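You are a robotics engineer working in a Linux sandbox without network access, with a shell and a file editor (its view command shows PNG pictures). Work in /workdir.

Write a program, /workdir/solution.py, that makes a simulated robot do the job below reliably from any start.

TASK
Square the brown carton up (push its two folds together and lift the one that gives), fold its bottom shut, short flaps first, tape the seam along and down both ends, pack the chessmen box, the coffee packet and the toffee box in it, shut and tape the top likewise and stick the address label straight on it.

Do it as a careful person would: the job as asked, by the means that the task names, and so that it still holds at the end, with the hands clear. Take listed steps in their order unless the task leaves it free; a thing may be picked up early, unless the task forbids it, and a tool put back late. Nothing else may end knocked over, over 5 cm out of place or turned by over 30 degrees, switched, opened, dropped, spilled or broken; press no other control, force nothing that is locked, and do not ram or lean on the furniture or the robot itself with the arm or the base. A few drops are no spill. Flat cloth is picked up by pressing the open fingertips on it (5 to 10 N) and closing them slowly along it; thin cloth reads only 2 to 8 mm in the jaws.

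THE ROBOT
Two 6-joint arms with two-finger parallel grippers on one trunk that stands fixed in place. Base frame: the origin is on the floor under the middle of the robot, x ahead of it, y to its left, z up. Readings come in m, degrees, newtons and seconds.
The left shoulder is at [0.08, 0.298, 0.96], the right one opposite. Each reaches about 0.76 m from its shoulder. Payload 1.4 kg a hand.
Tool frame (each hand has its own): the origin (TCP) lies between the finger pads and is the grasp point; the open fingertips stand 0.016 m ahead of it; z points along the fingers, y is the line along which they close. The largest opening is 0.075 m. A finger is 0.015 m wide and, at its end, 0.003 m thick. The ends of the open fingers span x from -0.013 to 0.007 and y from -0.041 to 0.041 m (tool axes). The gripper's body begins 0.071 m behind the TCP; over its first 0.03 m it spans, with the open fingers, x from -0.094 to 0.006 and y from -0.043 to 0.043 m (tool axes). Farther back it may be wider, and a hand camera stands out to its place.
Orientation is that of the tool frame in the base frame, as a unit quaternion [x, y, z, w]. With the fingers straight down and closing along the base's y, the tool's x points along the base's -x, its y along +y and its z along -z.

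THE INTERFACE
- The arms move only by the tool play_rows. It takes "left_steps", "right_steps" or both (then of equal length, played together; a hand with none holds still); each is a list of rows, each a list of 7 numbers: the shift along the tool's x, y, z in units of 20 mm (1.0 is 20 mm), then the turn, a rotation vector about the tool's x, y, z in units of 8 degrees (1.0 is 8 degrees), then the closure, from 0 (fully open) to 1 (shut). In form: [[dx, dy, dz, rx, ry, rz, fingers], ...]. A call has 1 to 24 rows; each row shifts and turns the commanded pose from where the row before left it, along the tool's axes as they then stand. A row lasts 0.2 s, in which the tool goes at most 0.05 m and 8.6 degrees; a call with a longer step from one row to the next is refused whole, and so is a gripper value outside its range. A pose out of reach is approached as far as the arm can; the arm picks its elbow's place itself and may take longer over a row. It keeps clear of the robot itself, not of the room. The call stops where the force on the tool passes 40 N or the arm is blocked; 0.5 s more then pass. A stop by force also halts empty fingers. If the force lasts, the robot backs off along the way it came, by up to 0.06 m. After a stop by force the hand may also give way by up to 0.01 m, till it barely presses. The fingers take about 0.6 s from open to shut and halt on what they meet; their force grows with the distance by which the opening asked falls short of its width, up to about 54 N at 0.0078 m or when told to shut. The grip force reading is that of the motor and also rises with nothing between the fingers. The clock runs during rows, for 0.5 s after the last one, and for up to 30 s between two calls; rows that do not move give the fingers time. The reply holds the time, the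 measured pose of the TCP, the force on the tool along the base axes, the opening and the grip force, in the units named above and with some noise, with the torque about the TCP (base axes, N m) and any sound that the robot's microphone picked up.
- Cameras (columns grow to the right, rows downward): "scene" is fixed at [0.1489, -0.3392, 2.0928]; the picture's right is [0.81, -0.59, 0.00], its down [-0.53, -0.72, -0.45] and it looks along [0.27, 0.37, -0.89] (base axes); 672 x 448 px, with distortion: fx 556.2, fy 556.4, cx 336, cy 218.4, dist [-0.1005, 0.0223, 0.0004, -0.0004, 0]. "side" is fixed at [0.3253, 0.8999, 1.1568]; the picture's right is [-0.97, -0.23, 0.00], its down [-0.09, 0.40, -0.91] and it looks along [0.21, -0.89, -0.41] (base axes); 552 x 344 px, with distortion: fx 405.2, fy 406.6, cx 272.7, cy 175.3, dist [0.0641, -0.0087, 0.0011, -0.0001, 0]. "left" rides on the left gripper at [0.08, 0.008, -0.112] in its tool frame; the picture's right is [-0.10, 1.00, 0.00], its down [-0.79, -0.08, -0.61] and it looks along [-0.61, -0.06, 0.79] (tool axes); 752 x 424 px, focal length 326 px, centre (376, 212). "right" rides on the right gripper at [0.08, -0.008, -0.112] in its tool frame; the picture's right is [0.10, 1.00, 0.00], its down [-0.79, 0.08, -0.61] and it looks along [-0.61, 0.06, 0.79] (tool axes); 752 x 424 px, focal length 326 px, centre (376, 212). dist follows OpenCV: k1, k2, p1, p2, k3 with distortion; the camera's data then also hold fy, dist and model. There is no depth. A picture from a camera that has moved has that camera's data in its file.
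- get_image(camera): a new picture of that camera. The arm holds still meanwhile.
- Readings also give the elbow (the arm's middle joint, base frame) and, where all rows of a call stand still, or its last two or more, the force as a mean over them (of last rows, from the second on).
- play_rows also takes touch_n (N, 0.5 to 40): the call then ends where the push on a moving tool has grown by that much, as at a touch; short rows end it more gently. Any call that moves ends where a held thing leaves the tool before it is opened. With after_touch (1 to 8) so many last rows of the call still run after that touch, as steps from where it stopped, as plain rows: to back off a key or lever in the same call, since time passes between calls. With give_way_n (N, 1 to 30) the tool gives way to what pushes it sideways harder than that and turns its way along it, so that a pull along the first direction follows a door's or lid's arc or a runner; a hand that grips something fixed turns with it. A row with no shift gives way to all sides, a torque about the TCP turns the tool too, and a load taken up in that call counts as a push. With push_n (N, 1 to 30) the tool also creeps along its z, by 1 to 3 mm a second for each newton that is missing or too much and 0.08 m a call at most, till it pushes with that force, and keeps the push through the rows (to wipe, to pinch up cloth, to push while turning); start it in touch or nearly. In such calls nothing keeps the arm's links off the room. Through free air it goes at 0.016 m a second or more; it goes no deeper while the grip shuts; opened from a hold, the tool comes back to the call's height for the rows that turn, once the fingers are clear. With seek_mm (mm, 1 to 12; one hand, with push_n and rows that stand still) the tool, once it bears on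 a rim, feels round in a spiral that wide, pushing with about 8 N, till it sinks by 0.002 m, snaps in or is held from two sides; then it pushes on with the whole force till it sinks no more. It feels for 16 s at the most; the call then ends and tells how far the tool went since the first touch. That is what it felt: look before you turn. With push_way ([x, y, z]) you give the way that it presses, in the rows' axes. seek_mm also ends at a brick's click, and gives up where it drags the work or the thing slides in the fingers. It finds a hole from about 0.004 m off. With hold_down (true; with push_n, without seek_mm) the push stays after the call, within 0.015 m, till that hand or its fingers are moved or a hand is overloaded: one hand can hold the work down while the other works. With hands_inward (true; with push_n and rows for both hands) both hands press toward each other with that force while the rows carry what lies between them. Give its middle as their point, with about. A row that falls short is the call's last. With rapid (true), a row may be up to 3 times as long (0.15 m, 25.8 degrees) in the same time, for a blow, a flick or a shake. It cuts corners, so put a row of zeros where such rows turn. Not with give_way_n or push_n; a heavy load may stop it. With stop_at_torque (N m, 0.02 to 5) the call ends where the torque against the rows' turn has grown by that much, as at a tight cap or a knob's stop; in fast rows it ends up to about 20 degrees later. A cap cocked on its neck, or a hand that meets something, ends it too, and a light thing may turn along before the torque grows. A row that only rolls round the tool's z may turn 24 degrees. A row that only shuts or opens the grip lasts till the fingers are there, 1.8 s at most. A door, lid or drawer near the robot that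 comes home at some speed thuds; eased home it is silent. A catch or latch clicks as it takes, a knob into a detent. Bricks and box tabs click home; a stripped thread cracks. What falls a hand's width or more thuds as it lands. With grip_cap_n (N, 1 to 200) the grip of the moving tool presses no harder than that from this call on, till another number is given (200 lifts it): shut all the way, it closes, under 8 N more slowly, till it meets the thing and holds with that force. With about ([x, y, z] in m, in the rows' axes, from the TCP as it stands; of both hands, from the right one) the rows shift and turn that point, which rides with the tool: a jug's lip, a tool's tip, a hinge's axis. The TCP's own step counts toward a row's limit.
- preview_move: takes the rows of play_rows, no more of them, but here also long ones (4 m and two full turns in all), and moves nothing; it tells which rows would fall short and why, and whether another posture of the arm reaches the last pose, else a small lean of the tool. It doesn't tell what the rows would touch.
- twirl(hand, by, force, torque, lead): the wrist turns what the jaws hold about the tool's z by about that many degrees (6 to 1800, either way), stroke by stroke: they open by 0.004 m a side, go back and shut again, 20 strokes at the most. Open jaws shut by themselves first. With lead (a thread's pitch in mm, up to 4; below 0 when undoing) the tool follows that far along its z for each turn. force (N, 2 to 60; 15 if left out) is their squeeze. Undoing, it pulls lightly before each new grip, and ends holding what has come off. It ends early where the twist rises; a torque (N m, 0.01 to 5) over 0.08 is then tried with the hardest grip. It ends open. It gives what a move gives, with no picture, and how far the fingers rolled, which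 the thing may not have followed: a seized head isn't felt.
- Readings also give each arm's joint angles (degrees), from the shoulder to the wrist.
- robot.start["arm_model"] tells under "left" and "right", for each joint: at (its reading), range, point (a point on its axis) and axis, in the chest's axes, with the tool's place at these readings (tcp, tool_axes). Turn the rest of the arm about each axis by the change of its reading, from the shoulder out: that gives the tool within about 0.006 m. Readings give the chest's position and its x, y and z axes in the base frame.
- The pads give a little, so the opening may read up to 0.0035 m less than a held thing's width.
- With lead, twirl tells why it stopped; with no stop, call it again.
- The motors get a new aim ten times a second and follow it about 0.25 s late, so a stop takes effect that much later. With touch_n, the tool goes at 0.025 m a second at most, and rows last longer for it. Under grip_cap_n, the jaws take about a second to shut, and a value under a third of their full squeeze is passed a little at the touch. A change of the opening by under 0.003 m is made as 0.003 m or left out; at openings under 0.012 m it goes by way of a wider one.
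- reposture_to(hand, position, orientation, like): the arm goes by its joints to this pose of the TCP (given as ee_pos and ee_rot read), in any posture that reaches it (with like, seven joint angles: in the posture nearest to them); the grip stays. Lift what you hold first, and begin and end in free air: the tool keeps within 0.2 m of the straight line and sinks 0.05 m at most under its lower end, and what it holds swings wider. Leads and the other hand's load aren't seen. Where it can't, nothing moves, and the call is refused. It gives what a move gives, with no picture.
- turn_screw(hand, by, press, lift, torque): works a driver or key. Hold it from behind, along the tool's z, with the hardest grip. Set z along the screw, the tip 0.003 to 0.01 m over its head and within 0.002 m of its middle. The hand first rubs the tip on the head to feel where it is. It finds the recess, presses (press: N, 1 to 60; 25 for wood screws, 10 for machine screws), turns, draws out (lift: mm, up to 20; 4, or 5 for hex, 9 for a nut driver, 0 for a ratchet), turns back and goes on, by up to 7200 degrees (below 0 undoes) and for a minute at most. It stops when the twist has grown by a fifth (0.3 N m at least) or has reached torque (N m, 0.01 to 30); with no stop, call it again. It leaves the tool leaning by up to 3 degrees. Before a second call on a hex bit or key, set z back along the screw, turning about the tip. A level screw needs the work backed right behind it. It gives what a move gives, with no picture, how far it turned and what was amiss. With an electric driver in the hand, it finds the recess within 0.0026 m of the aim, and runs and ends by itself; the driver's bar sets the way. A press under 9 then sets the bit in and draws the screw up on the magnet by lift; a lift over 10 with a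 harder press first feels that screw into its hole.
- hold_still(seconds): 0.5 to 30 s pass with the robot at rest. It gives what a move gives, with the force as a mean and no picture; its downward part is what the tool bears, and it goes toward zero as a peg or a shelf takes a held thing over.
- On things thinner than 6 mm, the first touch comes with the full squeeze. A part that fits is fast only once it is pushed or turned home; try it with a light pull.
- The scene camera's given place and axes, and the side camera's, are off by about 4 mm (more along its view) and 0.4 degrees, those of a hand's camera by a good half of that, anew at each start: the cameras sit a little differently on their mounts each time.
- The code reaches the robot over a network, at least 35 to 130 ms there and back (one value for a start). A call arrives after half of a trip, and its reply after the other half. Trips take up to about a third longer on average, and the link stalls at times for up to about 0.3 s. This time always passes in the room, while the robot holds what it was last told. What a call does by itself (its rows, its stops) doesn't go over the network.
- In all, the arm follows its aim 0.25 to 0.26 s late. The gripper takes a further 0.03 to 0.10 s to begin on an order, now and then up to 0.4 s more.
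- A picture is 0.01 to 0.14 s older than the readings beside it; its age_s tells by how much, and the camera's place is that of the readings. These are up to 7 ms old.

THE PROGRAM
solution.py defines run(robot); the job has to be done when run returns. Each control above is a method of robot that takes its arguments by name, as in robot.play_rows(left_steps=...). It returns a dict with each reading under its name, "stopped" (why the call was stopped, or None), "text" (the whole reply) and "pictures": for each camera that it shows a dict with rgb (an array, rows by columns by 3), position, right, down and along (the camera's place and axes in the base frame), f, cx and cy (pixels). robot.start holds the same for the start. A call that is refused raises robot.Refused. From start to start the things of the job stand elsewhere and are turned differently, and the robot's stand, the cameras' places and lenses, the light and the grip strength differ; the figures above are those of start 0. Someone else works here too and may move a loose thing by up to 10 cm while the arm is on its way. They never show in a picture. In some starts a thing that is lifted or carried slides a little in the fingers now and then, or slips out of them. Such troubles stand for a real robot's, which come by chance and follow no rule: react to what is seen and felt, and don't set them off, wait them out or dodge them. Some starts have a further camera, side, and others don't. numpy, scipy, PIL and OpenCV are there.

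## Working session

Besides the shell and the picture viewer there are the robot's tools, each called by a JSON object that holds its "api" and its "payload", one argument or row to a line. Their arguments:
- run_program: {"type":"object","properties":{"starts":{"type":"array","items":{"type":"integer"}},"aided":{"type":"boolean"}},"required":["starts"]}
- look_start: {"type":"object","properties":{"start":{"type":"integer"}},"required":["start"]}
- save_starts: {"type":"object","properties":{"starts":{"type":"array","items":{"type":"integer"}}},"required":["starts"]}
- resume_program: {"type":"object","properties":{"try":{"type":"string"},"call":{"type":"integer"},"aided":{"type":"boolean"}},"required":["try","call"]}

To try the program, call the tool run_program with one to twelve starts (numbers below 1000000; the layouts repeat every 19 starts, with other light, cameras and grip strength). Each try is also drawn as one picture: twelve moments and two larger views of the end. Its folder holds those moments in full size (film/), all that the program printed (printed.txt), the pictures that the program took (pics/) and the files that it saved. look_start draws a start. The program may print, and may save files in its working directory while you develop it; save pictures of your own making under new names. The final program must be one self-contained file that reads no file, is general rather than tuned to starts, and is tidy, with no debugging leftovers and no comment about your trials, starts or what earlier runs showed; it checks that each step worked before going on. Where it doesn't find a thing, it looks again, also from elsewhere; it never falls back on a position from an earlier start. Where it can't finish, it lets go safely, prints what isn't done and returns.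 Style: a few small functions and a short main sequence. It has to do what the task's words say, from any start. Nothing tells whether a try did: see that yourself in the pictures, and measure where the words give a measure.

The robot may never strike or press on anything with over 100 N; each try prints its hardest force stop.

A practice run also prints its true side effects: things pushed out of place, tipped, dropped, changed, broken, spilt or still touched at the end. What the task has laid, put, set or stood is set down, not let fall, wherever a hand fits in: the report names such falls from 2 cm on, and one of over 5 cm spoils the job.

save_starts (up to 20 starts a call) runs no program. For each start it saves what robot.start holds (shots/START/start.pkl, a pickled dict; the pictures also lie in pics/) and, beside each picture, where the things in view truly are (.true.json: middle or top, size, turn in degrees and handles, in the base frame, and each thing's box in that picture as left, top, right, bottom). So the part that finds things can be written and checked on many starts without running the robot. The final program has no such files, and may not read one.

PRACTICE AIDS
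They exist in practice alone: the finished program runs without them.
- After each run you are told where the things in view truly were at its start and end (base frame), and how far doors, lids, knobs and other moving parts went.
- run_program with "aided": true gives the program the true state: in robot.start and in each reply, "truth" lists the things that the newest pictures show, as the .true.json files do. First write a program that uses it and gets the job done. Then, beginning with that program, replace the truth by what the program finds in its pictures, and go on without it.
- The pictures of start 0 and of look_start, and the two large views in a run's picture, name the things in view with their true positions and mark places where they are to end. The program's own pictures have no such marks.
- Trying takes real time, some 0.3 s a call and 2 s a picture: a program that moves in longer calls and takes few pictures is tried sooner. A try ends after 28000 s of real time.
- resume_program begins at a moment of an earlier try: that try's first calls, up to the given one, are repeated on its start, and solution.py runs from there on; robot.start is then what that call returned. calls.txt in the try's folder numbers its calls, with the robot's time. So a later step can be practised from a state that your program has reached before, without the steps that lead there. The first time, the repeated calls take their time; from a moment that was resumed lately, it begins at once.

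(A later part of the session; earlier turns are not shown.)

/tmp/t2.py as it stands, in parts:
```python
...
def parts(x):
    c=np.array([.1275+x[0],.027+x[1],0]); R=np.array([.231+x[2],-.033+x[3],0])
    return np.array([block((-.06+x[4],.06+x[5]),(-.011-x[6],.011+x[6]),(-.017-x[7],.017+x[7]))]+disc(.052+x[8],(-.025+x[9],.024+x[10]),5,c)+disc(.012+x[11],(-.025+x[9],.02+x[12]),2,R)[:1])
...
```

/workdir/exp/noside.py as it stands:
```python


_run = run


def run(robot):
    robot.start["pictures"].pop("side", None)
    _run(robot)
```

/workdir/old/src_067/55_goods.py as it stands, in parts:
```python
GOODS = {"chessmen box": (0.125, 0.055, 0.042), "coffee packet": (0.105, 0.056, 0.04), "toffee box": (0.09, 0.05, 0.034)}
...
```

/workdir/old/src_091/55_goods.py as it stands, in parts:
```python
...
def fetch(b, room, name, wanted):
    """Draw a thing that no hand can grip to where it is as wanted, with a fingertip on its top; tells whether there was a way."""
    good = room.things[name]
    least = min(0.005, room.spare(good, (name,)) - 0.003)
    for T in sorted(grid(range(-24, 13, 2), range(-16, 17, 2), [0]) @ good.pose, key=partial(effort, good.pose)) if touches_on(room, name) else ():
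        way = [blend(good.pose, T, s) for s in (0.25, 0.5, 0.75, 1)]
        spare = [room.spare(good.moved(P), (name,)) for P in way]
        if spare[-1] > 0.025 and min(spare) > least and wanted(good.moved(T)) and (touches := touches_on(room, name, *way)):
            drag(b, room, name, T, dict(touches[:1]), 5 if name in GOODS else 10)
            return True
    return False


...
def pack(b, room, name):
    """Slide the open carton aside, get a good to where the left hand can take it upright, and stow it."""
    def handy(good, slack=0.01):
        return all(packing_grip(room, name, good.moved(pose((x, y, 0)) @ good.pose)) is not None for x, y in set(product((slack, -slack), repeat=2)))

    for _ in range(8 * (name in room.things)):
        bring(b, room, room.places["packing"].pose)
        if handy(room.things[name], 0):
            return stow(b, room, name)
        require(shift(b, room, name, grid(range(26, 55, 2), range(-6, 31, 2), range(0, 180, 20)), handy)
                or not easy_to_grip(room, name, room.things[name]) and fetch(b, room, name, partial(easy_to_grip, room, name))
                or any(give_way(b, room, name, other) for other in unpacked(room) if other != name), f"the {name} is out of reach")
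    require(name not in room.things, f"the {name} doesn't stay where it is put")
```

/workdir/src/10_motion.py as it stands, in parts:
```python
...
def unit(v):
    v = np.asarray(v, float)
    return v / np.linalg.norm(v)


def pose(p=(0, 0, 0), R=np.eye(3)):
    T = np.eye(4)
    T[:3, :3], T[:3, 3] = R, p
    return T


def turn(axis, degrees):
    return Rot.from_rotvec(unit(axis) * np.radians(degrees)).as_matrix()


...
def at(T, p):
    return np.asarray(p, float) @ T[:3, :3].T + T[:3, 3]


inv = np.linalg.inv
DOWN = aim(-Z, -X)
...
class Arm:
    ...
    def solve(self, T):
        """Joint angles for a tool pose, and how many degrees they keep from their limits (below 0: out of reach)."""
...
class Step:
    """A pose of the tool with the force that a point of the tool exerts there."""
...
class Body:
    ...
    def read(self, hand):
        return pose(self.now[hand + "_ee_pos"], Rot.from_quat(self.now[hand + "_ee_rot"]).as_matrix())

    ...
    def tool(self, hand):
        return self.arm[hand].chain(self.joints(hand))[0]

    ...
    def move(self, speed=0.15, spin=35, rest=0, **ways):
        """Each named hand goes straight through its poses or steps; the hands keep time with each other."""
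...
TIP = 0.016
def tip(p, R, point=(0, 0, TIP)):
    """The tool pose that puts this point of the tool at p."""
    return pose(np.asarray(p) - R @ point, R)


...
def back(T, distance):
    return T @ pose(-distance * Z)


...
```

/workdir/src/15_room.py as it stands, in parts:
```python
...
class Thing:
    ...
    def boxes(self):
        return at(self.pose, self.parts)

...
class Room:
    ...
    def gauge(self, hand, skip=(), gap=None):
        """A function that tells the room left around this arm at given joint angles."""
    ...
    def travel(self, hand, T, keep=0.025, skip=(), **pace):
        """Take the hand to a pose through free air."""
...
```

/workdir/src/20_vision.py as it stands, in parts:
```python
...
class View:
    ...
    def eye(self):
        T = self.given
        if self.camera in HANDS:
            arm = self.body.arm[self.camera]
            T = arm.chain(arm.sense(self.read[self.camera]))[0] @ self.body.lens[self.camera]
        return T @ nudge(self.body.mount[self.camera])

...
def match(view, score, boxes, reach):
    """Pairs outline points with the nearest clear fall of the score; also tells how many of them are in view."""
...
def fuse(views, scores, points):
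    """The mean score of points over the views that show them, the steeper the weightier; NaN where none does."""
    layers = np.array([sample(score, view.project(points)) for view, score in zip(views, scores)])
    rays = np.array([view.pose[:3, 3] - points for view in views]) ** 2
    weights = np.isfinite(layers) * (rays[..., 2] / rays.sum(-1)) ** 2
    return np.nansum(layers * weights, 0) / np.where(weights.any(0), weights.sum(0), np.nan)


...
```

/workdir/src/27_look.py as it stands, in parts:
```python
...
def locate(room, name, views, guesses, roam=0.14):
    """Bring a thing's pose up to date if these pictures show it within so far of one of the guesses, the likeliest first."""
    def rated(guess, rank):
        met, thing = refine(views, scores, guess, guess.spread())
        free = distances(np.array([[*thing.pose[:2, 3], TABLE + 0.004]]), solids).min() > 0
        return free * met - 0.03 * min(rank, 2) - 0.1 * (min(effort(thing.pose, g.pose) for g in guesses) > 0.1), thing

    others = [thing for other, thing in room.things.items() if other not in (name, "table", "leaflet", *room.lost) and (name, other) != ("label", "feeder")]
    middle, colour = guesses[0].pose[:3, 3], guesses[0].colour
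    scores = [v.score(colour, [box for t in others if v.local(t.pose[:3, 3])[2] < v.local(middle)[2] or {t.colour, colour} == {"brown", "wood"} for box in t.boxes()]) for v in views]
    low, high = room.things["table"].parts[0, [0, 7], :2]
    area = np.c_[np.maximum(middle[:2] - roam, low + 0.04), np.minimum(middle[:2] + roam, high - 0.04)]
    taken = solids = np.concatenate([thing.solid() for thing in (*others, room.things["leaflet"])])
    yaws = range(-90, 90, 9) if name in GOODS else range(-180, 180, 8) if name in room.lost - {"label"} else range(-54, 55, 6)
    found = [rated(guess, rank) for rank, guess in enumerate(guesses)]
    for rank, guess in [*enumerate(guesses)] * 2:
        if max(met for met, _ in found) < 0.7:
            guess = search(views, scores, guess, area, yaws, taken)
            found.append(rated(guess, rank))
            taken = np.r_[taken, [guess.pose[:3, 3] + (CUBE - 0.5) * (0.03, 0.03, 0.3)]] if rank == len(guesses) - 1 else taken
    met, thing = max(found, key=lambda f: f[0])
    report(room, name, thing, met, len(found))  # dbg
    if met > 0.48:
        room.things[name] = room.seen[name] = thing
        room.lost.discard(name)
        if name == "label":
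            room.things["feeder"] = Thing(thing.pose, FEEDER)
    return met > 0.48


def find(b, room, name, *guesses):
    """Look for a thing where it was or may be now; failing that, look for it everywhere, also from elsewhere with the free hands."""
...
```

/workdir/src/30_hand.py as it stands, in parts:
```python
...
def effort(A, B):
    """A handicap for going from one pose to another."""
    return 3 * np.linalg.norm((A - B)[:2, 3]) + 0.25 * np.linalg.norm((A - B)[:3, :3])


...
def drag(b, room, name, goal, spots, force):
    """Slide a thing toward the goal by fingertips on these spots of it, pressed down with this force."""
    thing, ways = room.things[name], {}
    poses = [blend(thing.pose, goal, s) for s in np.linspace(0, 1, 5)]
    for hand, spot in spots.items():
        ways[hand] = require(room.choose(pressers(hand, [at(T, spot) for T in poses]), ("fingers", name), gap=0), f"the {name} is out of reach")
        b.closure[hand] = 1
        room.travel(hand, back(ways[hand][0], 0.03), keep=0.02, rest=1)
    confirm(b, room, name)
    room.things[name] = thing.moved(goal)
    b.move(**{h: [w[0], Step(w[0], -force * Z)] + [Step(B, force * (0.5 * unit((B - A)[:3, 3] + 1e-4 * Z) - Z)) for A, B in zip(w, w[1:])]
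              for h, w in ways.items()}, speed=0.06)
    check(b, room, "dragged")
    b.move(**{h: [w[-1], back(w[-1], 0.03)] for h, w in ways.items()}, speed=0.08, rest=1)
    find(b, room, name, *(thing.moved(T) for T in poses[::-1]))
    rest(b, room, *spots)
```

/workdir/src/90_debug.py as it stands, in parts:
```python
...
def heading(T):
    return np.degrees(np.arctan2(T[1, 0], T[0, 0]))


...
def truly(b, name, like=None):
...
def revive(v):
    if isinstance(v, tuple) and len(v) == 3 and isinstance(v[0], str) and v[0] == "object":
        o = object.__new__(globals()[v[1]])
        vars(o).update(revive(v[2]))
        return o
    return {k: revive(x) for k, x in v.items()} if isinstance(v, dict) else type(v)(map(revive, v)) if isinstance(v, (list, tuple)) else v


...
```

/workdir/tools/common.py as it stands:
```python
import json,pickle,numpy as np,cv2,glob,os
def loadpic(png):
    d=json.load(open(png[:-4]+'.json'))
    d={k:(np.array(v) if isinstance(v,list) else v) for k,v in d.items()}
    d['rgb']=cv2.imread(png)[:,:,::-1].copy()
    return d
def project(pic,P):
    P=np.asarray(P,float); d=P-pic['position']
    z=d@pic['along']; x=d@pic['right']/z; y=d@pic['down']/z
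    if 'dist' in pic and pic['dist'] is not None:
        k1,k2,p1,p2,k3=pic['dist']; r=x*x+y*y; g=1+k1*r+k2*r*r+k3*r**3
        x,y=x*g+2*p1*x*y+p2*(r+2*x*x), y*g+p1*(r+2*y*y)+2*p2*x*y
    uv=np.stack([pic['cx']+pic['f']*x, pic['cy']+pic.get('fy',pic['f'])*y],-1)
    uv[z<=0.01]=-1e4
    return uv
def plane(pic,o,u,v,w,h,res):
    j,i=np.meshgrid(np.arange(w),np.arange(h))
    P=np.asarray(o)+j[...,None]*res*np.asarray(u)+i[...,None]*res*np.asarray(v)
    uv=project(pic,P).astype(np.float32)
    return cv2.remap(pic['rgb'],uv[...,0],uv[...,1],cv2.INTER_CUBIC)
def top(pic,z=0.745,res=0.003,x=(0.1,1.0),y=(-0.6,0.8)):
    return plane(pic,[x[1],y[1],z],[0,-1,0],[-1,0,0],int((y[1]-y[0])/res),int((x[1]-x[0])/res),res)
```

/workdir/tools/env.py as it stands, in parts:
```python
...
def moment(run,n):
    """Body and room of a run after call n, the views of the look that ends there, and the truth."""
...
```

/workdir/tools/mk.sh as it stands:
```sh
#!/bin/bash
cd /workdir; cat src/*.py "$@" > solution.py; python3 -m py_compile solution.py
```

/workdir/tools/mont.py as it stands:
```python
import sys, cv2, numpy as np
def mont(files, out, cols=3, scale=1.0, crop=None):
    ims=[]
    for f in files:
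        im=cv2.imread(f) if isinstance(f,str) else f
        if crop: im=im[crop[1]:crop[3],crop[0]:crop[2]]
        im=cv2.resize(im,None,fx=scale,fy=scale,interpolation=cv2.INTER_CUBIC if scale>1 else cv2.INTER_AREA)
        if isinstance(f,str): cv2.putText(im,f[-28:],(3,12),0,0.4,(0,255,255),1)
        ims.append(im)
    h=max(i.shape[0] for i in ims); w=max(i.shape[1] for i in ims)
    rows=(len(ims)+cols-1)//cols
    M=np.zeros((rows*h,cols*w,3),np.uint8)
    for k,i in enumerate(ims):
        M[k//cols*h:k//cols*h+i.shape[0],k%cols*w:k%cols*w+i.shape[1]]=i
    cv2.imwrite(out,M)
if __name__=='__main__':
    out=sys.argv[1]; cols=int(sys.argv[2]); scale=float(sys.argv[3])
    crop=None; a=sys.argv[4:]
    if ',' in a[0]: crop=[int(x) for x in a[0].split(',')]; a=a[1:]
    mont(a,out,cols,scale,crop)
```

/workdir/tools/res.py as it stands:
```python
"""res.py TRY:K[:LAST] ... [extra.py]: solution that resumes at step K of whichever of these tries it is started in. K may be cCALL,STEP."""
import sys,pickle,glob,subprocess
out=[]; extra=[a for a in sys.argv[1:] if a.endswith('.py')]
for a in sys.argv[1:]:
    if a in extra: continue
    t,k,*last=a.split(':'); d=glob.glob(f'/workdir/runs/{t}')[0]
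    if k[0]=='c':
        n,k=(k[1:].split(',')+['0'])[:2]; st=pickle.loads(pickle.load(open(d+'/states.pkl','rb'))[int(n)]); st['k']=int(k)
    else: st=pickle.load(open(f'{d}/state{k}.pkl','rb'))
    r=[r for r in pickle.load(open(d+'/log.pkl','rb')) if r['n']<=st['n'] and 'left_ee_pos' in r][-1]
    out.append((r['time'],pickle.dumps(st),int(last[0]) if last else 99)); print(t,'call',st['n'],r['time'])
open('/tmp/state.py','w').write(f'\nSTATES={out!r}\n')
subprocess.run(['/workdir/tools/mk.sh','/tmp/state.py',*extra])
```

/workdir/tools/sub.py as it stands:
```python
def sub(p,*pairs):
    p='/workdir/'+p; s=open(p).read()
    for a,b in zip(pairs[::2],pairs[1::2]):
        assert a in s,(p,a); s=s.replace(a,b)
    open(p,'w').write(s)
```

{"api": "resume_program", "payload": {
  "try": "091_start144",
  "call": 322,
  "aided": true
}}

```text
start 144: the program ran to its end; ended at 670 s after 22 calls; force stops 0; side effects: none; picture: runs/100_start144/film.png
truly, at the start (base frame, m): brown carton middle [0.525, 0.29, 0.742], turned -90.0 degrees; chessmen box middle [0.776, -0.11, 0.761], turned -76.0 degrees; brown carton inside top [0.48, 0.29, 0.818], turned -90.0 degrees; coffee packet middle [0.633, -0.195, 0.76], turned -89.0 degrees; toffee box middle [0.748, 0.07, 0.757], turned -9.0 degrees; address label middle [0.455, -0.155, 0.815], turned -90.0 degrees; brown carton front bottom flap middle [0.436, 0.29, 0.742], turned to 0.0 degrees (shut 90.0, open 0.0); brown carton left bottom flap middle [0.44, 0.325, 0.748], turned to 0.0 degrees (shut 90.0, open 0.0); brown carton back bottom flap middle [0.436, 0.14, 0.751], turned to 0.0 degrees (shut 90.0, open 0.0); brown carton right bottom flap middle [0.44, 0.105, 0.744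], turned to -0.0 degrees (shut 90.0, open 0.0); brown carton left wall middle [0.525, 0.325, 0.748], turned to 2.0 degrees (shut 90.0, open 0.0); brown carton back wall middle [0.525, 0.14, 0.751], turned to 178.0 degrees (shut 90.0, open 0.0); brown carton right wall middle [0.525, 0.105, 0.744], turned to 2.0 degrees (shut 90.0, open 0.0); brown carton left top flap middle [0.61, 0.325, 0.748], turned to 0.0 degrees (shut 90.0, open 0.0); brown carton front top flap middle [0.614, 0.29, 0.742], turned to 0.0 degrees (shut 90.0, open 0.0); brown carton back top flap middle [0.614, 0.14, 0.751], turned to 0.0 degrees (shut 90.0, open 0.0)
truly, at the end (base frame, m): brown carton middle [0.486, 0.177, 0.792], turned -136.0 degrees; chessmen box middle [0.777, -0.109, 0.761], turned -77.0 degrees; brown carton inside top [0.433, 0.232, 0.748], turned -136.0 degrees; coffee packet middle [0.61, -0.195, 0.76], turned -83.0 degrees; toffee box middle [0.748, 0.07, 0.757], turned -9.0 degrees; address label middle [0.455, -0.155, 0.815], turned -90.0 degrees; brown carton back top flap middle [0.375, 0.283, 0.881], turned to 0.3 degrees (shut 90.0, open 0.0); brown carton right top flap middle [0.35, 0.152, 0.877], turned to 0.0 degrees (shut 90.0, open 0.0); brown carton back wall middle [0.375, 0.283, 0.792], turned to 92.6 degrees (shut 90.0, open 0.0); brown carton left top flap middle [0.511, 0.307, 0.877], turned to 0.3 degrees (shut 90.0, open 0.0); brown carton front top flap middle [0.484, 0.179, 0.881], turned to 4.1 degrees (shut 90.0, open 0.0); brown carton right wall middle [0.35, 0.153, 0.792], turned to 87.4 degrees (shut 90.0, open 0.0); brown carton left wall middle [0.511, 0.307, 0.792], turned to 87.4 degrees (shut 90.0, open 0.0); brown carton back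 bottom flap middle [0.402, 0.255, 0.742], turned to 90.2 degrees (shut 90.0, open 0.0); brown carton right bottom flap middle [0.377, 0.18, 0.746], turned to 89.9 degrees (shut 90.0, open 0.0); brown carton left bottom flap middle [0.485, 0.28, 0.746], turned to 89.9 degrees (shut 90.0, open 0.0)
truly, parts that move: brown carton front bottom flap turns from 90 (shut) to 0 (open) degrees: 0 at the start, 0 to 0 on the way, 0 at the end; brown carton left bottom flap turns from 90 (shut) to 0 (open) degrees: 0 at the start, 0 to 89.9 on the way, 89.9 at the end; brown carton back bottom flap turns from 90 (shut) to 0 (open) degrees: 0 at the start, 0 to 90.2 on the way, 90.2 at the end; brown carton right bottom flap turns from 90 (shut) to 0 (open) degrees: -0 at the start, -0 to 89.9 on the way, 89.9 at the end; brown carton left wall turns from 90 (shut) to 0 (open) degrees: 2 at the start, 2 to 87.4 on the way, 87.4 at the end; brown carton back wall turns from 90 (shut) to 0 (open) degrees: 178 at the start, 92.6 to 178 on the way, 92.6 at the end; brown carton right wall turns from 90 (shut) to 0 (open) degrees: 2 at the start, 2 to 87.4 on the way, 87.4 at the end; brown carton left top flap turns from 90 (shut) to 0 (open) degrees: 0 at the start, 0 to 0.3 on the way, 0.3 at the end
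```

```bash
cd /workdir && head -40 runs/100_start144/printed.txt | cut -c1-160
```

```text
---- 50 -90 [(7, 14), (21, 10), (25, 4)] lower [ 0.     -0.0281 -0.0066]
at [ 769. -107.  782.] box [ 776. -110.  761.] (-76, 0) [-12.2  -2.9   2.1] 50
press [ 764. -109.  769.] box [ 776. -110.  761.] (-76, 0) [-2.  -1.  17.1] 48
pull [733. -69. 764.] box [ 776. -109.  761.] (-77, 0) [ 5.5  1.5 17.8] 47
pull [718. -62. 760.] box [ 776. -109.  761.] (-77, 0) [ 9.5  0.2 18.7] 46
off [713. -82. 799.] box [ 776. -109.  761.] (-77, 0) [ 6.7  2.8 -2.8] 50
---- 50 -90 [(7, 14), (21, 11), (25, 4)] lower [ 0.     -0.0281 -0.0066]
at [ 768. -106.  781.] box [ 776. -109.  761.] (-77, 0) [-13.4  -3.4   3.1] 50
press [ 765. -107.  772.] box [ 777. -109.  761.] (-77, 0) [-3.  -1.9 13.4] 49
pull [744. -76. 773.] box [ 776. -109.  761.] (-77, 0) [5.2 0.5 9.6] 49
pull [724. -71. 762.] box [ 777. -109.  761.] (-77, 0) [9.7 0.4 4.9] 47
off [714. -82. 800.] box [ 777. -109.  761.] (-77, 0) [ 9.2  2.5 -3.4] 50
                                                                                                                                                                
```

```bash
cd /workdir && cat > exp/f1.py <<'E'


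def test(b, room):
    name = "chessmen box"
    for tilt, force in ((57, 5), (46, 5), (46, 10)):
        good = room.things[name]
        p = at(good.pose, (0, -0.008 if tilt > 50 else -0.019, good.size[2] / 2))
        R = turn(Z, 15) @ turn(Y, -tilt) @ turn(Z, -90 if tilt > 50 else 105) @ DOWN
        point = np.array((0, -np.sign(R[2, 1]) * 0.003, TIP))
        d = -good.pose[:3, 1]
        way = [tip(p + s * 0.004 * d, R, point) for s in range(10 if tilt > 50 else 7)]
        print("----", tilt, force, round(b.arm["right"].solve(way[0])[1]))
        b.closure["right"] = 1
        room.travel("right", back(way[0], 0.03), keep=0.02, rest=1)
        b.move(right=[way[0], Step(way[0], -force * Z, point)], speed=0.06)
        t0 = truly(b, name).pose
        for w in way[1:]:
            b.move(right=Step(w, force * (0.5 * d - Z), point), speed=0.02)
            t = truly(b, name)
            print((at(inv(t0) @ b.tool("right"), point)[1:] * 1000).round().astype(int), (at(inv(t0), t.pose[:3, 3])[1:] * 1000).round().astype(int), t.tilt, end=" | ")
        print()
        b.move(right=[way[-1], back(way[-1], 0.03)], speed=0.08)
        find(b, room, name)
E
python3 tools/res.py 091_start144:c322,8 exp/f1.py
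```

```text
091_start144 call 322 632.3
```

{"api": "resume_program", "payload": {
  "try": "091_start144",
  "call": 322,
  "aided": true
}}

```text
start 144: the program ran to its end; ended at 675 s after 40 calls; force stops 0; side effects: none; picture: runs/101_start144/film.png
truly, at the start (base frame, m): brown carton middle [0.525, 0.29, 0.742], turned -90.0 degrees; chessmen box middle [0.776, -0.11, 0.761], turned -76.0 degrees; brown carton inside top [0.48, 0.29, 0.818], turned -90.0 degrees; coffee packet middle [0.633, -0.195, 0.76], turned -89.0 degrees; toffee box middle [0.748, 0.07, 0.757], turned -9.0 degrees; address label middle [0.455, -0.155, 0.815], turned -90.0 degrees; brown carton front bottom flap middle [0.436, 0.29, 0.742], turned to 0.0 degrees (shut 90.0, open 0.0); brown carton left bottom flap middle [0.44, 0.325, 0.748], turned to 0.0 degrees (shut 90.0, open 0.0); brown carton back bottom flap middle [0.436, 0.14, 0.751], turned to 0.0 degrees (shut 90.0, open 0.0); brown carton right bottom flap middle [0.44, 0.105, 0.744], turned to -0.0 degrees (shut 90.0, open 0.0); brown carton left wall middle [0.525, 0.325, 0.748], turned to 2.0 degrees (shut 90.0, open 0.0); brown carton back wall middle [0.525, 0.14, 0.751], turned to 178.0 degrees (shut 90.0, open 0.0); brown carton right wall middle [0.525, 0.105, 0.744], turned to 2.0 degrees (shut 90.0, open 0.0); brown carton left top flap middle [0.61, 0.325, 0.748], turned to 0.0 degrees (shut 90.0, open 0.0); brown carton front top flap middle [0.614, 0.29, 0.742], turned to 0.0 degrees (shut 90.0, open 0.0); brown carton back top flap middle [0.614, 0.14, 0.751], turned to 0.0 degrees (shut 90.0, open 0.0)
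truly, at the end (base frame, m): brown carton middle [0.486, 0.177, 0.792], turned -136.0 degrees; chessmen box middle [0.776, -0.11, 0.761], turned -76.0 degrees; brown carton inside top [0.433, 0.232, 0.748], turned -136.0 degrees; coffee packet middle [0.623, -0.197, 0.76], turned -85.0 degrees; toffee box middle [0.748, 0.07, 0.757], turned -9.0 degrees; address label middle [0.455, -0.155, 0.815], turned -90.0 degrees; brown carton back top flap middle [0.375, 0.283, 0.881], turned to 0.3 degrees (shut 90.0, open 0.0); label feeder middle [0.481, -0.155, 0.777], turned -90.0 degrees; brown carton right top flap middle [0.35, 0.152, 0.877], turned to 0.0 degrees (shut 90.0, open 0.0); brown carton back wall middle [0.375, 0.283, 0.792], turned to 92.6 degrees (shut 90.0, open 0.0); brown carton left top flap middle [0.511, 0.307, 0.877], turned to 0.3 degrees (shut 90.0, open 0.0); brown carton front top flap middle [0.484, 0.179, 0.881], turned to 4.1 degrees (shut 90.0, open 0.0); brown carton right wall middle [0.35, 0.153, 0.792], turned to 87.4 degrees (shut 90.0, open 0.0); brown carton left wall middle [0.511, 0.307, 0.792], turned to 87.4 degrees (shut 90.0, open 0.0); brown carton back bottom flap middle [0.402, 0.255, 0.742], turned to 90.2 degrees (shut 90.0, open 0.0); brown carton right bottom flap middle [0.377, 0.18, 0.746], turned to 89.9 degrees (shut 90.0, open 0.0)
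truly, parts that move: brown carton front bottom flap turns from 90 (shut) to 0 (open) degrees: 0 at the start, 0 to 0 on the way, 0 at the end; brown carton left bottom flap turns from 90 (shut) to 0 (open) degrees: 0 at the start, 0 to 89.9 on the way, 89.9 at the end; brown carton back bottom flap turns from 90 (shut) to 0 (open) degrees: 0 at the start, 0 to 90.2 on the way, 90.2 at the end; brown carton right bottom flap turns from 90 (shut) to 0 (open) degrees: -0 at the start, -0 to 89.9 on the way, 89.9 at the end; brown carton left wall turns from 90 (shut) to 0 (open) degrees: 2 at the start, 2 to 87.4 on the way, 87.4 at the end; brown carton back wall turns from 90 (shut) to 0 (open) degrees: 178 at the start, 92.6 to 178 on the way, 92.6 at the end; brown carton right wall turns from 90 (shut) to 0 (open) degrees: 2 at the start, 2 to 87.4 on the way, 87.4 at the end; brown carton left top flap turns from 90 (shut) to 0 (open) degrees: 0 at the start, 0 to 0.3 on the way, 0.3 at the end
```

```bash
cd /workdir && head -20 runs/101_start144/printed.txt | cut -c1-330
```

```text
---- 57 5 13
[-15  14] [0 0] 0 | [-19  14] [0 0] 0 | [-23  15] [0 0] 0 | [-40  -6] [0 0] 0 | [-44  -6] [0 0] 0 | [-49  -7] [0 0] 0 | [-53  -6] [0 0] 0 | [-57  -6] [0 0] 0 | [-61  -6] [0 0] 0 | 
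---- 46 5 1
[-52 -19] [0 0] 0 | [-56 -18] [0 0] 0 | [-60 -18] [0 0] 0 | [-64 -18] [0 0] 0 | [-68 -17] [0 0] 0 | [-73 -18] [0 0] 0 | 
---- 46 10 1
[-56 -26] [0 0] 0 | [-59 -25] [0 0] 0 | [-63 -25] [0 0] 0 | [-68 -25] [0 0] 0 | [-72 -25] [0 0] 0 | [-76 -25] [0 0] 0 | 
                                                                                                                                                                                                                                                                                                                                          
```

```bash
cd /workdir && cat > /tmp/g.py <<'E'
exec(open('/workdir/tools/env.py').read())
import re
np.set_printoptions(precision=3,suppress=True,linewidth=200)
d='/workdir/runs/091_start144'; name='chessmen box'
ns=[int(m[1]) for l in open(d+'/printed.txt') if (m:=re.match(r' dragged #(\d+)',l))][2:]
S=pickle.load(open(d+'/states.pkl','rb')); L={r['n']:r for r in pickle.load(open(d+'/log.pkl','rb'))}
def truth(n):
    for k in range(n,0,-1):
        for t in (L.get(k,{}).get('truth') or []):
            if t['name']==name: return np.array(t['centre']),t['yaw']
for n in ns[:14]+ns[14::4]:
    k=n
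    while L[k-1]['name']=='play_rows': k-=1
    A=revive(pickle.loads(S[k-2])); B=revive(pickle.loads(S[n]))
    a,z=A['room']['things'][name].pose,B['room']['things'][name].pose
    T=B['body']['goal']['right'].T; R=T[:3,:3]; (p0,y0),(p1,y1)=truth(k-1),truth(n+5)
    start=at(A['body']['goal']['right'].T,(TIP+0.03)*Z)
    print(n,p0[:2],y0,'spot',(at(inv(pose(p0,turn(Z,y0))),start)*1000).round().astype(int),'dir',round(np.degrees(np.arctan2(*(a-z)[1::-1,3]))-y0),'len',round(np.linalg.norm((a-z)[:2,3])*100),'got',((p1-p0)[:2]*1000).round().astype(int),'tilt',round(np.degrees(np.arccos(-R[2,2]))),'az',round(np.degrees(np.arctan2(R[1,2],R[0,2]))),'yz',R[2,1].round(1))
E
python3 /tmp/g.py | cut -c1-200
```

```text
328 [ 0.776 -0.11 ] -76.0 spot [-4 -2 18] dir 52 len 20 got [-9  4] tilt 62 az 15 yz -0.9
339 [ 0.767 -0.106] -74.0 spot [21 -3 19] dir 42 len 19 got [-5  4] tilt 52 az 15 yz -0.8
350 [ 0.762 -0.102] -75.0 spot [-3 -2 18] dir 48 len 18 got [-6  3] tilt 62 az 15 yz -0.9
361 [ 0.756 -0.099] -73.0 spot [21 -2 18] dir 52 len 17 got [-3  1] tilt 62 az 0 yz -0.9
372 [ 0.753 -0.098] -73.0 spot [-4 -2 18] dir 52 len 17 got [-6  2] tilt 62 az 0 yz -0.9
383 [ 0.747 -0.096] -71.0 spot [-4 -2 19] dir 41 len 16 got [-4  2] tilt 52 az 15 yz -0.8
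394 [ 0.743 -0.094] -70.0 spot [-29  -1  19] dir 47 len 15 got [-2  2] tilt 52 az 15 yz -0.8
405 [ 0.741 -0.092] -70.0 spot [-29  -1  19] dir 47 len 15 got [-6  3] tilt 52 az 15 yz -0.8
420 [ 0.735 -0.089] -68.0 spot [-29  -1  19] dir 34 len 14 got [-3  3] tilt 52 az 30 yz -0.8
431 [ 0.732 -0.086] -68.0 spot [-29  -1  19] dir 41 len 13 got [0 0] tilt 52 az 30 yz -0.8
442 [ 0.732 -0.086] -68.0 spot [-29   0  19] dir 41 len 13 got [-1  2] tilt 52 az 30 yz -0.8
453 [ 0.731 -0.084] -68.0 spot [-28  -2  19] dir 41 len 13 got [1 0] tilt 52 az 30 yz -0.8
464 [ 0.732 -0.084] -68.0 spot [-29  -1  19] dir 41 len 13 got [0 0] tilt 52 az 30 yz -0.8
475 [ 0.732 -0.084] -68.0 spot [-29  -1  19] dir 41 len 13 got [0 0] tilt 52 az 30 yz -0.8
486 [ 0.732 -0.084] -68.0 spot [-29  -1  19] dir 41 len 13 got [-1  1] tilt 52 az 30 yz -0.8
534 [ 0.731 -0.083] -68.0 spot [-29  -1  19] dir 41 len 13 got [1 0] tilt 52 az 30 yz -0.8
578 [ 0.731 -0.08 ] -68.0 spot [-29  -1  19] dir 41 len 13 got [-1  1] tilt 52 az 30 yz -0.8
626 [ 0.728 -0.076] -68.0 spot [-28  -1  19] dir 50 len 13 got [-2  1] tilt 52 az 15 yz -0.8
670 [ 0.725 -0.073] -68.0 spot [-28  -1  19] dir 50 len 13 got [0 1] tilt 52 az 30 yz -0.8
718 [ 0.726 -0.071] -68.0 spot [-29  -1  19] dir 50 len 13 got [0 1] tilt 52 az 30 yz -0.8
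762 [ 0.725 -0.067] -68.0 spot [-28  -1  19] dir 59 len 12 got [-3  1] tilt 52 az 15 yz -0.8
810 [ 0.719 -0.058] -67.0 spot [-4 -1 19] dir 36 len 12 got [-6  5] tilt 52 az 30 yz -0.8
854 [ 0.699 -0.04 ] -64.0 spot [-25   1  19] dir 50 len 8 got [-3  2] tilt 52 az 30 yz -0.8
```

```bash
cd /workdir && cat > /tmp/g.py <<'E'
exec(open('/workdir/tools/env.py').read())
b,room,V,T=moment('091_start144',322)
name='chessmen box'; good=room.things[name]; print(room.things['table'].parts[0,[0,7]]); base=b.arm['right'].base
def push(end,across,alpha,length,mu=0.45,c=0.062):
    P=good.pose.copy(); r=np.array([end*0.0625,across]); d=(P[:3,:3]@[-end*np.cos(np.radians(alpha)),-np.sin(np.radians(alpha)),0])[:2]
    for _ in range(int(length/0.001)):
        v=P[:2,:2].T@d*0.001; n=np.array([-end,0]); rp=np.array([-r[1],r[0]]); M=np.eye(2)+np.outer(rp,rp)/c**2
        f=np.linalg.solve(M,v)
        if abs(f[1])>mu*abs(f[0]):
            f=np.array([n[0],mu*np.sign(f[1])]); f*=v[0]/(M@f)[0]; r=r+(v-M@f)
        if abs(r[1])>0.028: break
        P=P@pose((*f,0),turn(Z,np.degrees(rp@f/c**2)))
    rad=[np.linalg.norm((at(P,(x,0,0))-base)[:2]) for x in (end*0.04,0,-end*0.04)]
    return f"{P[:2,3].round(3)} turn {heading(P)-heading(good.pose):.0f} r {np.round(rad,3)} at {r[1]*1000:.0f}"
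for across in (0.015,0.02):
  for alpha in (0,8,15,22,30):
    print(across,alpha,push(-1,across,alpha,0.08),'|',push(-1,across,alpha,0.13))
g=room.gauge('right',(),0); g2=room.gauge('right',(name,),0)
for end in (1,-1):
  for tilt in (62,67,72):
    out=[]
    for az in (-15,0,15,30):
      for f in (1,-1):
        R=turn(Z,az)@turn(Y,-tilt)@turn(Z,90*f)@DOWN
        p=at(good.pose,(end*0.08,0.02,0.008)); p2=at(good.pose,(-end*0.06,-0.015,0.008))
        (q,m),(q2,m2)=[b.arm['right'].solve(tip(x,R)) for x in (p,p2)]
        if min(m,m2)>0: out.append(f'az{az} f{f} {m:.0f}/{g(q)*1000:.0f} {m2:.0f}/{g2(q2)*1000:.0f}')
    print(end,tilt,out)
E
python3 /tmp/g.py
```

```text
[[ 0.34  -0.375  0.5  ]
 [ 1.     0.82   0.74 ]]
0.015 0 [ 0.778 -0.182] turn -12 r [0.735 0.728 0.723] at 15 | [ 0.777 -0.227] turn -24 r [0.733 0.72  0.71 ] at 15
0.015 8 [ 0.775 -0.185] turn -5 r [0.726 0.724 0.724] at 15 | [ 0.773 -0.234] turn -10 r [0.719 0.716 0.715] at 15
0.015 15 [ 0.772 -0.186] turn 1 r [0.719 0.721 0.726] at 15 | [ 0.772 -0.236] turn 3 r [0.709 0.715 0.723] at 15
0.015 22 [ 0.77  -0.184] turn 8 r [0.712 0.719 0.727] at 15 | [ 0.77  -0.232] turn 15 r [0.699 0.713 0.729] at 15
0.015 30 [ 0.768 -0.18 ] turn 13 r [0.708 0.718 0.73 ] at 12 | [ 0.772 -0.217] turn 24 r [0.698 0.716 0.737] at 2
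0.02 0 [ 0.775 -0.18 ] turn -15 r [0.734 0.724 0.717] at 20 | [ 0.77  -0.221] turn -30 r [0.732 0.715 0.7  ] at 20
0.02 8 [ 0.771 -0.184] turn -9 r [0.725 0.72  0.717] at 20 | [ 0.765 -0.231] turn -17 r [0.717 0.708 0.702] at 20
0.02 15 [ 0.768 -0.186] turn -2 r [0.718 0.717 0.719] at 20 | [ 0.763 -0.235] turn -5 r [0.705 0.706 0.709] at 20
0.02 22 [ 0.765 -0.185] turn 4 r [0.711 0.715 0.721] at 20 | [ 0.762 -0.234] turn 8 r [0.695 0.705 0.716] at 20
0.02 30 [ 0.765 -0.181] turn 9 r [0.707 0.714 0.724] at 16 | [ 0.766 -0.223] turn 18 r [0.694 0.71  0.727] at 8
1 62 []
1 67 ['az-15 f-1 3/-8 8/16', 'az0 f-1 6/0 18/-10', 'az15 f1 4/-10 27/19', 'az30 f1 5/-10 26/15']
1 72 ['az-15 f-1 7/-12 11/6', 'az0 f-1 10/0 19/-10', 'az15 f1 8/-13 31/-2', 'az30 f1 9/-9 27/-4']
-1 62 []
-1 67 []
-1 72 ['az0 f-1 2/-11 24/-7', 'az15 f-1 1/-13 30/-2', 'az30 f1 3/-4 23/-25']
```

```bash
cd /workdir && cat > exp/f1.py <<'E'


def test(b, room):
    name = "chessmen box"
    for tilt, roll, force, speed in ((62, 90, 5, 0.06), (62, 90, 5, 0.2), (62, 90, 3, 0.06), (62, 90, 8, 0.2), (62, 90, 3, 0.2), (62, -90, 5, 0.2), (56, 90, 5, 0.2), (56, 105, 5, 0.2), (52, 90, 5, 0.2), (52, 90, 10, 0.2)):
        good = room.things[name]
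        p = at(good.pose, (0.02, 0.005, good.size[2] / 2))
        R = turn(Z, 15) @ turn(Y, -tilt) @ turn(Z, roll) @ DOWN
        point = np.array((0, -np.sign(R[2, 1]) * 0.003, TIP))
        d = good.pose[:3, :3] @ (-0.85, -0.53, 0)
        way = [tip(p + s * 0.04 * d, R, point) for s in range(2)]
        if b.arm["right"].solve(way[0])[1] < 1:
            continue
        b.closure["right"] = 1
        room.travel("right", back(way[0], 0.03), keep=0.02, rest=1)
        b.move(right=[way[0], Step(way[0], -force * Z, point)], speed=0.06)
        t0 = truly(b, name).pose
        b.move(right=Step(way[1], force * (0.5 * d - Z), point), speed=speed)
        print(tilt, roll, force, speed, (at(inv(t0), truly(b, name).pose[:3, 3]) * 1000).round())
        b.move(right=[way[-1], back(way[-1], 0.03)], speed=0.08)
        room.things[name] = truly(b, name)
E
python3 tools/res.py 091_start144:c322,8 exp/f1.py
```

```text
091_start144 call 322 632.3
```

{"api": "resume_program", "payload": {
  "try": "091_start144",
  "call": 322,
  "aided": true
}}

```text
start 144: the program ran to its end; ended at 705 s after 42 calls; force stops 0; side effects: none; picture: runs/102_start144/film.png
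truly, at the start (base frame, m): brown carton middle [0.525, 0.29, 0.742], turned -90.0 degrees; chessmen box middle [0.776, -0.11, 0.761], turned -76.0 degrees; brown carton inside top [0.48, 0.29, 0.818], turned -90.0 degrees; coffee packet middle [0.633, -0.195, 0.76], turned -89.0 degrees; toffee box middle [0.748, 0.07, 0.757], turned -9.0 degrees; address label middle [0.455, -0.155, 0.815], turned -90.0 degrees; brown carton front bottom flap middle [0.436, 0.29, 0.742], turned to 0.0 degrees (shut 90.0, open 0.0); brown carton left bottom flap middle [0.44, 0.325, 0.748], turned to 0.0 degrees (shut 90.0, open 0.0); brown carton back bottom flap middle [0.436, 0.14, 0.751], turned to 0.0 degrees (shut 90.0, open 0.0); brown carton right bottom flap middle [0.44, 0.105, 0.744], turned to -0.0 degrees (shut 90.0, open 0.0); brown carton left wall middle [0.525, 0.325, 0.748], turned to 2.0 degrees (shut 90.0, open 0.0); brown carton back wall middle [0.525, 0.14, 0.751], turned to 178.0 degrees (shut 90.0, open 0.0); brown carton right wall middle [0.525, 0.105, 0.744], turned to 2.0 degrees (shut 90.0, open 0.0); brown carton left top flap middle [0.61, 0.325, 0.748], turned to 0.0 degrees (shut 90.0, open 0.0); brown carton front top flap middle [0.614, 0.29, 0.742], turned to 0.0 degrees (shut 90.0, open 0.0); brown carton back top flap middle [0.614, 0.14, 0.751], turned to 0.0 degrees (shut 90.0, open 0.0)
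truly, at the end (base frame, m): brown carton middle [0.486, 0.177, 0.792], turned -136.0 degrees; chessmen box middle [0.699, -0.005, 0.761], turned -95.0 degrees; brown carton inside top [0.433, 0.232, 0.748], turned -136.0 degrees; coffee packet middle [0.633, -0.195, 0.76], turned -89.0 degrees; toffee box middle [0.749, 0.077, 0.757], turned -13.0 degrees; address label middle [0.455, -0.155, 0.815], turned -90.0 degrees; brown carton back top flap middle [0.375, 0.283, 0.881], turned to 0.3 degrees (shut 90.0, open 0.0); label feeder middle [0.481, -0.155, 0.777], turned -90.0 degrees; brown carton right top flap middle [0.35, 0.152, 0.877], turned to 0.0 degrees (shut 90.0, open 0.0); brown carton back wall middle [0.375, 0.283, 0.792], turned to 92.6 degrees (shut 90.0, open 0.0); brown carton left top flap middle [0.511, 0.307, 0.877], turned to 0.3 degrees (shut 90.0, open 0.0); brown carton front top flap middle [0.484, 0.179, 0.881], turned to 4.1 degrees (shut 90.0, open 0.0); brown carton front bottom flap middle [0.46, 0.204, 0.742], turned to 90.2 degrees (shut 90.0, open 0.0); brown carton right wall middle [0.35, 0.153, 0.792], turned to 87.4 degrees (shut 90.0, open 0.0); brown carton left wall middle [0.511, 0.307, 0.792], turned to 87.4 degrees (shut 90.0, open 0.0); brown carton back bottom flap middle [0.402, 0.255, 0.742], turned to 90.2 degrees (shut 90.0, open 0.0)
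truly, parts that move: brown carton front bottom flap turns from 90 (shut) to 0 (open) degrees: 0 at the start, 0 to 90.2 on the way, 90.2 at the end; brown carton left bottom flap turns from 90 (shut) to 0 (open) degrees: 0 at the start, 0 to 89.9 on the way, 89.9 at the end; brown carton back bottom flap turns from 90 (shut) to 0 (open) degrees: 0 at the start, 0 to 90.2 on the way, 90.2 at the end; brown carton right bottom flap turns from 90 (shut) to 0 (open) degrees: -0 at the start, -0 to 89.9 on the way, 89.9 at the end; brown carton left wall turns from 90 (shut) to 0 (open) degrees: 2 at the start, 2 to 87.4 on the way, 87.4 at the end; brown carton back wall turns from 90 (shut) to 0 (open) degrees: 178 at the start, 92.6 to 178 on the way, 92.6 at the end; brown carton right wall turns from 90 (shut) to 0 (open) degrees: 2 at the start, 2 to 87.4 on the way, 87.4 at the end; brown carton left top flap turns from 90 (shut) to 0 (open) degrees: 0 at the start, 0 to 0.3 on the way, 0.3 at the end
```

```bash
cd /workdir && head -20 runs/102_start144/printed.txt | cut -c1-130
```

```text
62 90 5 0.06 [-6. -5.  0.]
62 90 5 0.2 [-17.  -8.   0.]
62 90 3 0.06 [-7. -6.  0.]
62 90 8 0.2 [-16.  -7.   0.]
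62 90 3 0.2 [-11.  -7.   0.]
62 -90 5 0.2 [-22. -10.   0.]
56 90 5 0.2 [-20. -11.   0.]
56 105 5 0.2 [-10.  -7.   0.]
52 90 5 0.2 [-3. -2.  0.]
52 90 10 0.2 [-1. -1.  0.]
                                                                                                                                  
```

```bash
cd /workdir && cat > /tmp/e.py <<'E'
exec(open('/workdir/tools/sub.py').read())
sub('src/30_hand.py',
'''    """Slide a thing toward the goal by fingertips on these spots of it, pressed down with this force."""''',
'''    """Slide a thing toward the goal by fingertips on these spots of it, pressed down with this force.

    A good so far off that only the finger's smooth back meets it gets a light, brisk stroke."""''',
'''    b.move(**{h: [w[0], Step(w[0], -force * Z)] + [Step(B, force * (0.5 * unit((B - A)[:3, 3] + 1e-4 * Z) - Z)) for A, B in zip(w, w[1:])]
              for h, w in ways.items()}, speed=0.06)
''',
'''    force, speed = (5, 0.18) if name in GOODS and ways[hand][0][2, 2] > -0.7 else (force, 0.06)
    b.move(**{h: [w[0], Step(w[0], -force * Z)] for h, w in ways.items()}, speed=0.06)
    b.move(**{h: [Step(B, force * (0.5 * unit((B - A)[:3, 3] + 1e-4 * Z) - Z)) for A, B in zip(w, w[1:])] for h, w in ways.items()}, speed=speed)
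''')
sub('src/55_goods.py','5 if name in GOODS else 10)','12)','range(8 * (name in room.things))','range(12 * (name in room.things))')
sub('src/27_look.py',
'0.1 * (min(effort(thing.pose, g.pose) for g in guesses) > 0.1), thing','doubt * (min(effort(thing.pose, g.pose) for g in guesses) > 0.1), thing',
'''    low, high = room.things["table"].parts[0, [0, 7], :2]
    area = np.c_[np.maximum(middle[:2] - roam, low + 0.04), np.minimum(middle[:2] + roam, high - 0.04)]
''','''    doubt = 0.1 if name in room.lost or name not in room.things or np.isfinite(fuse(views, scores, guesses[0].boxes().mean(1))).any() else 0.35
    low, high = room.things["table"].parts[0, [0, 7], :2] + np.c_[[1, -1]] * (-0.03 if name == "gun" else 0.04)
    area = np.c_[np.maximum(middle[:2] - roam, low), np.minimum(middle[:2] + roam, high)]
''',
'''the likeliest first."""''','''the likeliest first.

    Where its last place is hidden, only a very good match counts as a move."""''')
E
python3 /tmp/e.py; cat > /tmp/g.py <<'E'
exec(open('/workdir/tools/env.py').read())
for n in (79,):
    b,room,V,T=moment('091_start137',n); b0,room0,_,_=moment('091_start137',76)
    for name in ('label',*GOODS,'gun'): print(name,locate(room0,name,V,[room0.things[name]]), room0.things[name].pose[:2,3].round(3))
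E
python3 /tmp/g.py; python3 tools/res.py 091_start144:c322,8:10 exp/noside.py
```

```text
  see #76 label met=0.23/3 [ 0.327 -0.125  0.815] yaw=-0 err=[72 80  0] -0.2
label False [ 0.253 -0.206]
  see #76 chessm met=0.93/1 [ 0.465 -0.148  0.761] yaw=8 err=[-5 -8  0] 8.0
chessmen box True [ 0.465 -0.148]
coffee packet True [ 0.447 -0.259]
toffee box True [ 0.551 -0.043]
gun True [0.322 0.452]
091_start144 call 322 632.3
```

{"api": "resume_program", "payload": {
  "try": "091_start144",
  "call": 322,
  "aided": true
}}

```text
start 144: the program ran to its end; ended at 809 s after 114 calls; force stops 0; side effects: none; picture: runs/103_start144/film.png
truly, at the start (base frame, m): brown carton middle [0.525, 0.29, 0.742], turned -90.0 degrees; chessmen box middle [0.776, -0.11, 0.761], turned -76.0 degrees; brown carton inside top [0.48, 0.29, 0.818], turned -90.0 degrees; coffee packet middle [0.633, -0.195, 0.76], turned -89.0 degrees; toffee box middle [0.748, 0.07, 0.757], turned -9.0 degrees; address label middle [0.455, -0.155, 0.815], turned -90.0 degrees; brown carton front bottom flap middle [0.436, 0.29, 0.742], turned to 0.0 degrees (shut 90.0, open 0.0); brown carton left bottom flap middle [0.44, 0.325, 0.748], turned to 0.0 degrees (shut 90.0, open 0.0); brown carton back bottom flap middle [0.436, 0.14, 0.751], turned to 0.0 degrees (shut 90.0, open 0.0); brown carton right bottom flap middle [0.44, 0.105, 0.744], turned to -0.0 degrees (shut 90.0, open 0.0); brown carton left wall middle [0.525, 0.325, 0.748], turned to 2.0 degrees (shut 90.0, open 0.0); brown carton back wall middle [0.525, 0.14, 0.751], turned to 178.0 degrees (shut 90.0, open 0.0); brown carton right wall middle [0.525, 0.105, 0.744], turned to 2.0 degrees (shut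 90.0, open 0.0); brown carton left top flap middle [0.61, 0.325, 0.748], turned to 0.0 degrees (shut 90.0, open 0.0); brown carton front top flap middle [0.614, 0.29, 0.742], turned to 0.0 degrees (shut 90.0, open 0.0); brown carton back top flap middle [0.614, 0.14, 0.751], turned to 0.0 degrees (shut 90.0, open 0.0)
truly, at the end (base frame, m): brown carton middle [0.488, 0.181, 0.792], turned -135.0 degrees; chessmen box middle [0.571, -0.049, 0.767], turned -62.0 degrees; brown carton inside top [0.433, 0.235, 0.748], turned -135.0 degrees; coffee packet middle [0.633, -0.195, 0.76], turned -89.0 degrees; toffee box middle [0.748, 0.07, 0.757], turned -9.0 degrees; address label middle [0.455, -0.155, 0.815], turned -90.0 degrees; brown carton back top flap middle [0.374, 0.284, 0.881], turned to 0.3 degrees (shut 90.0, open 0.0); brown carton right top flap middle [0.353, 0.153, 0.877], turned to 0.0 degrees (shut 90.0, open 0.0); brown carton back wall middle [0.374, 0.284, 0.792], turned to 92.6 degrees (shut 90.0, open 0.0); brown carton left top flap middle [0.509, 0.312, 0.877], turned to 0.3 degrees (shut 90.0, open 0.0); brown carton front top flap middle [0.486, 0.183, 0.881], turned to 4.8 degrees (shut 90.0, open 0.0); brown carton right wall middle [0.352, 0.153, 0.792], turned to 87.4 degrees (shut 90.0, open 0.0); brown carton left wall middle [0.51, 0.312, 0.792], turned to 87.4 degrees (shut 90.0, open 0.0); brown carton back bottom flap middle [0.401, 0.257, 0.742], turned to 90.2 degrees (shut 90.0, open 0.0); brown carton right bottom flap middle [0.378, 0.181, 0.746], turned to 89.9 degrees (shut 90.0, open 0.0); brown carton left bottom flap middle [0.484, 0.284, 0.746], turned to 89.9 degrees (shut 90.0, open 0.0)
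truly, parts that move: brown carton front bottom flap turns from 90 (shut) to 0 (open) degrees: 0 at the start, 0 to 90.2 on the way, 90.2 at the end; brown carton left bottom flap turns from 90 (shut) to 0 (open) degrees: 0 at the start, 0 to 89.9 on the way, 89.9 at the end; brown carton back bottom flap turns from 90 (shut) to 0 (open) degrees: 0 at the start, 0 to 90.2 on the way, 90.2 at the end; brown carton right bottom flap turns from 90 (shut) to 0 (open) degrees: -0 at the start, -0 to 89.9 on the way, 89.9 at the end; brown carton left wall turns from 90 (shut) to 0 (open) degrees: 2 at the start, 2 to 87.4 on the way, 87.4 at the end; brown carton back wall turns from 90 (shut) to 0 (open) degrees: 178 at the start, 92.6 to 178 on the way, 92.6 at the end; brown carton right wall turns from 90 (shut) to 0 (open) degrees: 2 at the start, 2 to 87.4 on the way, 87.4 at the end; brown carton left top flap turns from 90 (shut) to 0 (open) degrees: 0 at the start, 0 to 0.3 on the way, 0.3 at the end
```

```bash
cd /workdir && grep -v "see #.*carton" runs/103_start144/printed.txt | sed 's/\[0.43[0-9] .*ov=\[[0-9 -]*\]//' | head -50 | cut -c1-150
```

```text
== 8 pack the chessmen box #322 t=632 cpu=0
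 dragged #333  | r [-19  -1 -33] 7d F=[ 5  3 -4] o=0.0 
 dragged #345  | r [-40  -3 -42] 11d F=[-1 -2  5] o=0.0 
  see #349 chessm met=0.79/5 [ 0.624 -0.03   0.761] yaw=-79 err=[10  7 -6] 2.6 tilt 90
  see #355 chessm met=0.60/3 [ 0.618 -0.033  0.761] yaw=-88 err=[ 4  4 -6] -6.1 tilt 90
Trouble: the left hand has no proper grip
   at pack/shift/pick/clamp/require #357 [42.0, 74.5] snap
  see #365 chessm met=0.56/3 [ 0.59  -0.037  0.761] yaw=-65 err=[ 7  7 -6] -0.4 tilt 90
Trouble: the left hand has no proper grip
   at pack/shift/pick/clamp/require #371 [42.0, 74.5] snap
  see #379 chessm met=0.62/3 [ 0.587 -0.039  0.761] yaw=-65 err=[ 7  7 -6] -1.1 tilt 90
Trouble: the left hand has no proper grip
   at pack/shift/pick/clamp/require #385 [42.0, 74.5] snap
  see #393 chessm met=0.66/3 [ 0.584 -0.04   0.761] yaw=-65 err=[ 6  6 -6] -2.0 tilt 90
Trouble: the left hand has no proper grip
   at pack/shift/pick/clamp/require #399 [42.0, 74.5] snap
  see #407 chessm met=0.68/3 [ 0.582 -0.041  0.761] yaw=-64 err=[ 6  6 -6] -1.4 tilt 90
Trouble: the left hand has no proper grip
   at pack/shift/pick/clamp/require #413 [42.0, 74.5] snap
  see #421 chessm met=0.79/1 [ 0.577 -0.043  0.761] yaw=-68 err=[ 3  5 -6] -5.1 tilt 90
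Trouble: the left hand has no proper grip
   at pack/shift/pick/clamp/require #427 [42.0, 74.5] snap
Not done: pack the chessmen box; pack the coffee packet; pack the toffee box; shut and tape the top; stick the label on; put the tape gun back
  see #435 chessm met=0.77/2 [ 0.576 -0.043  0.761] yaw=-65 err=[ 5  6 -6] -3.1 tilt 90
                                                                                                                                                      
```

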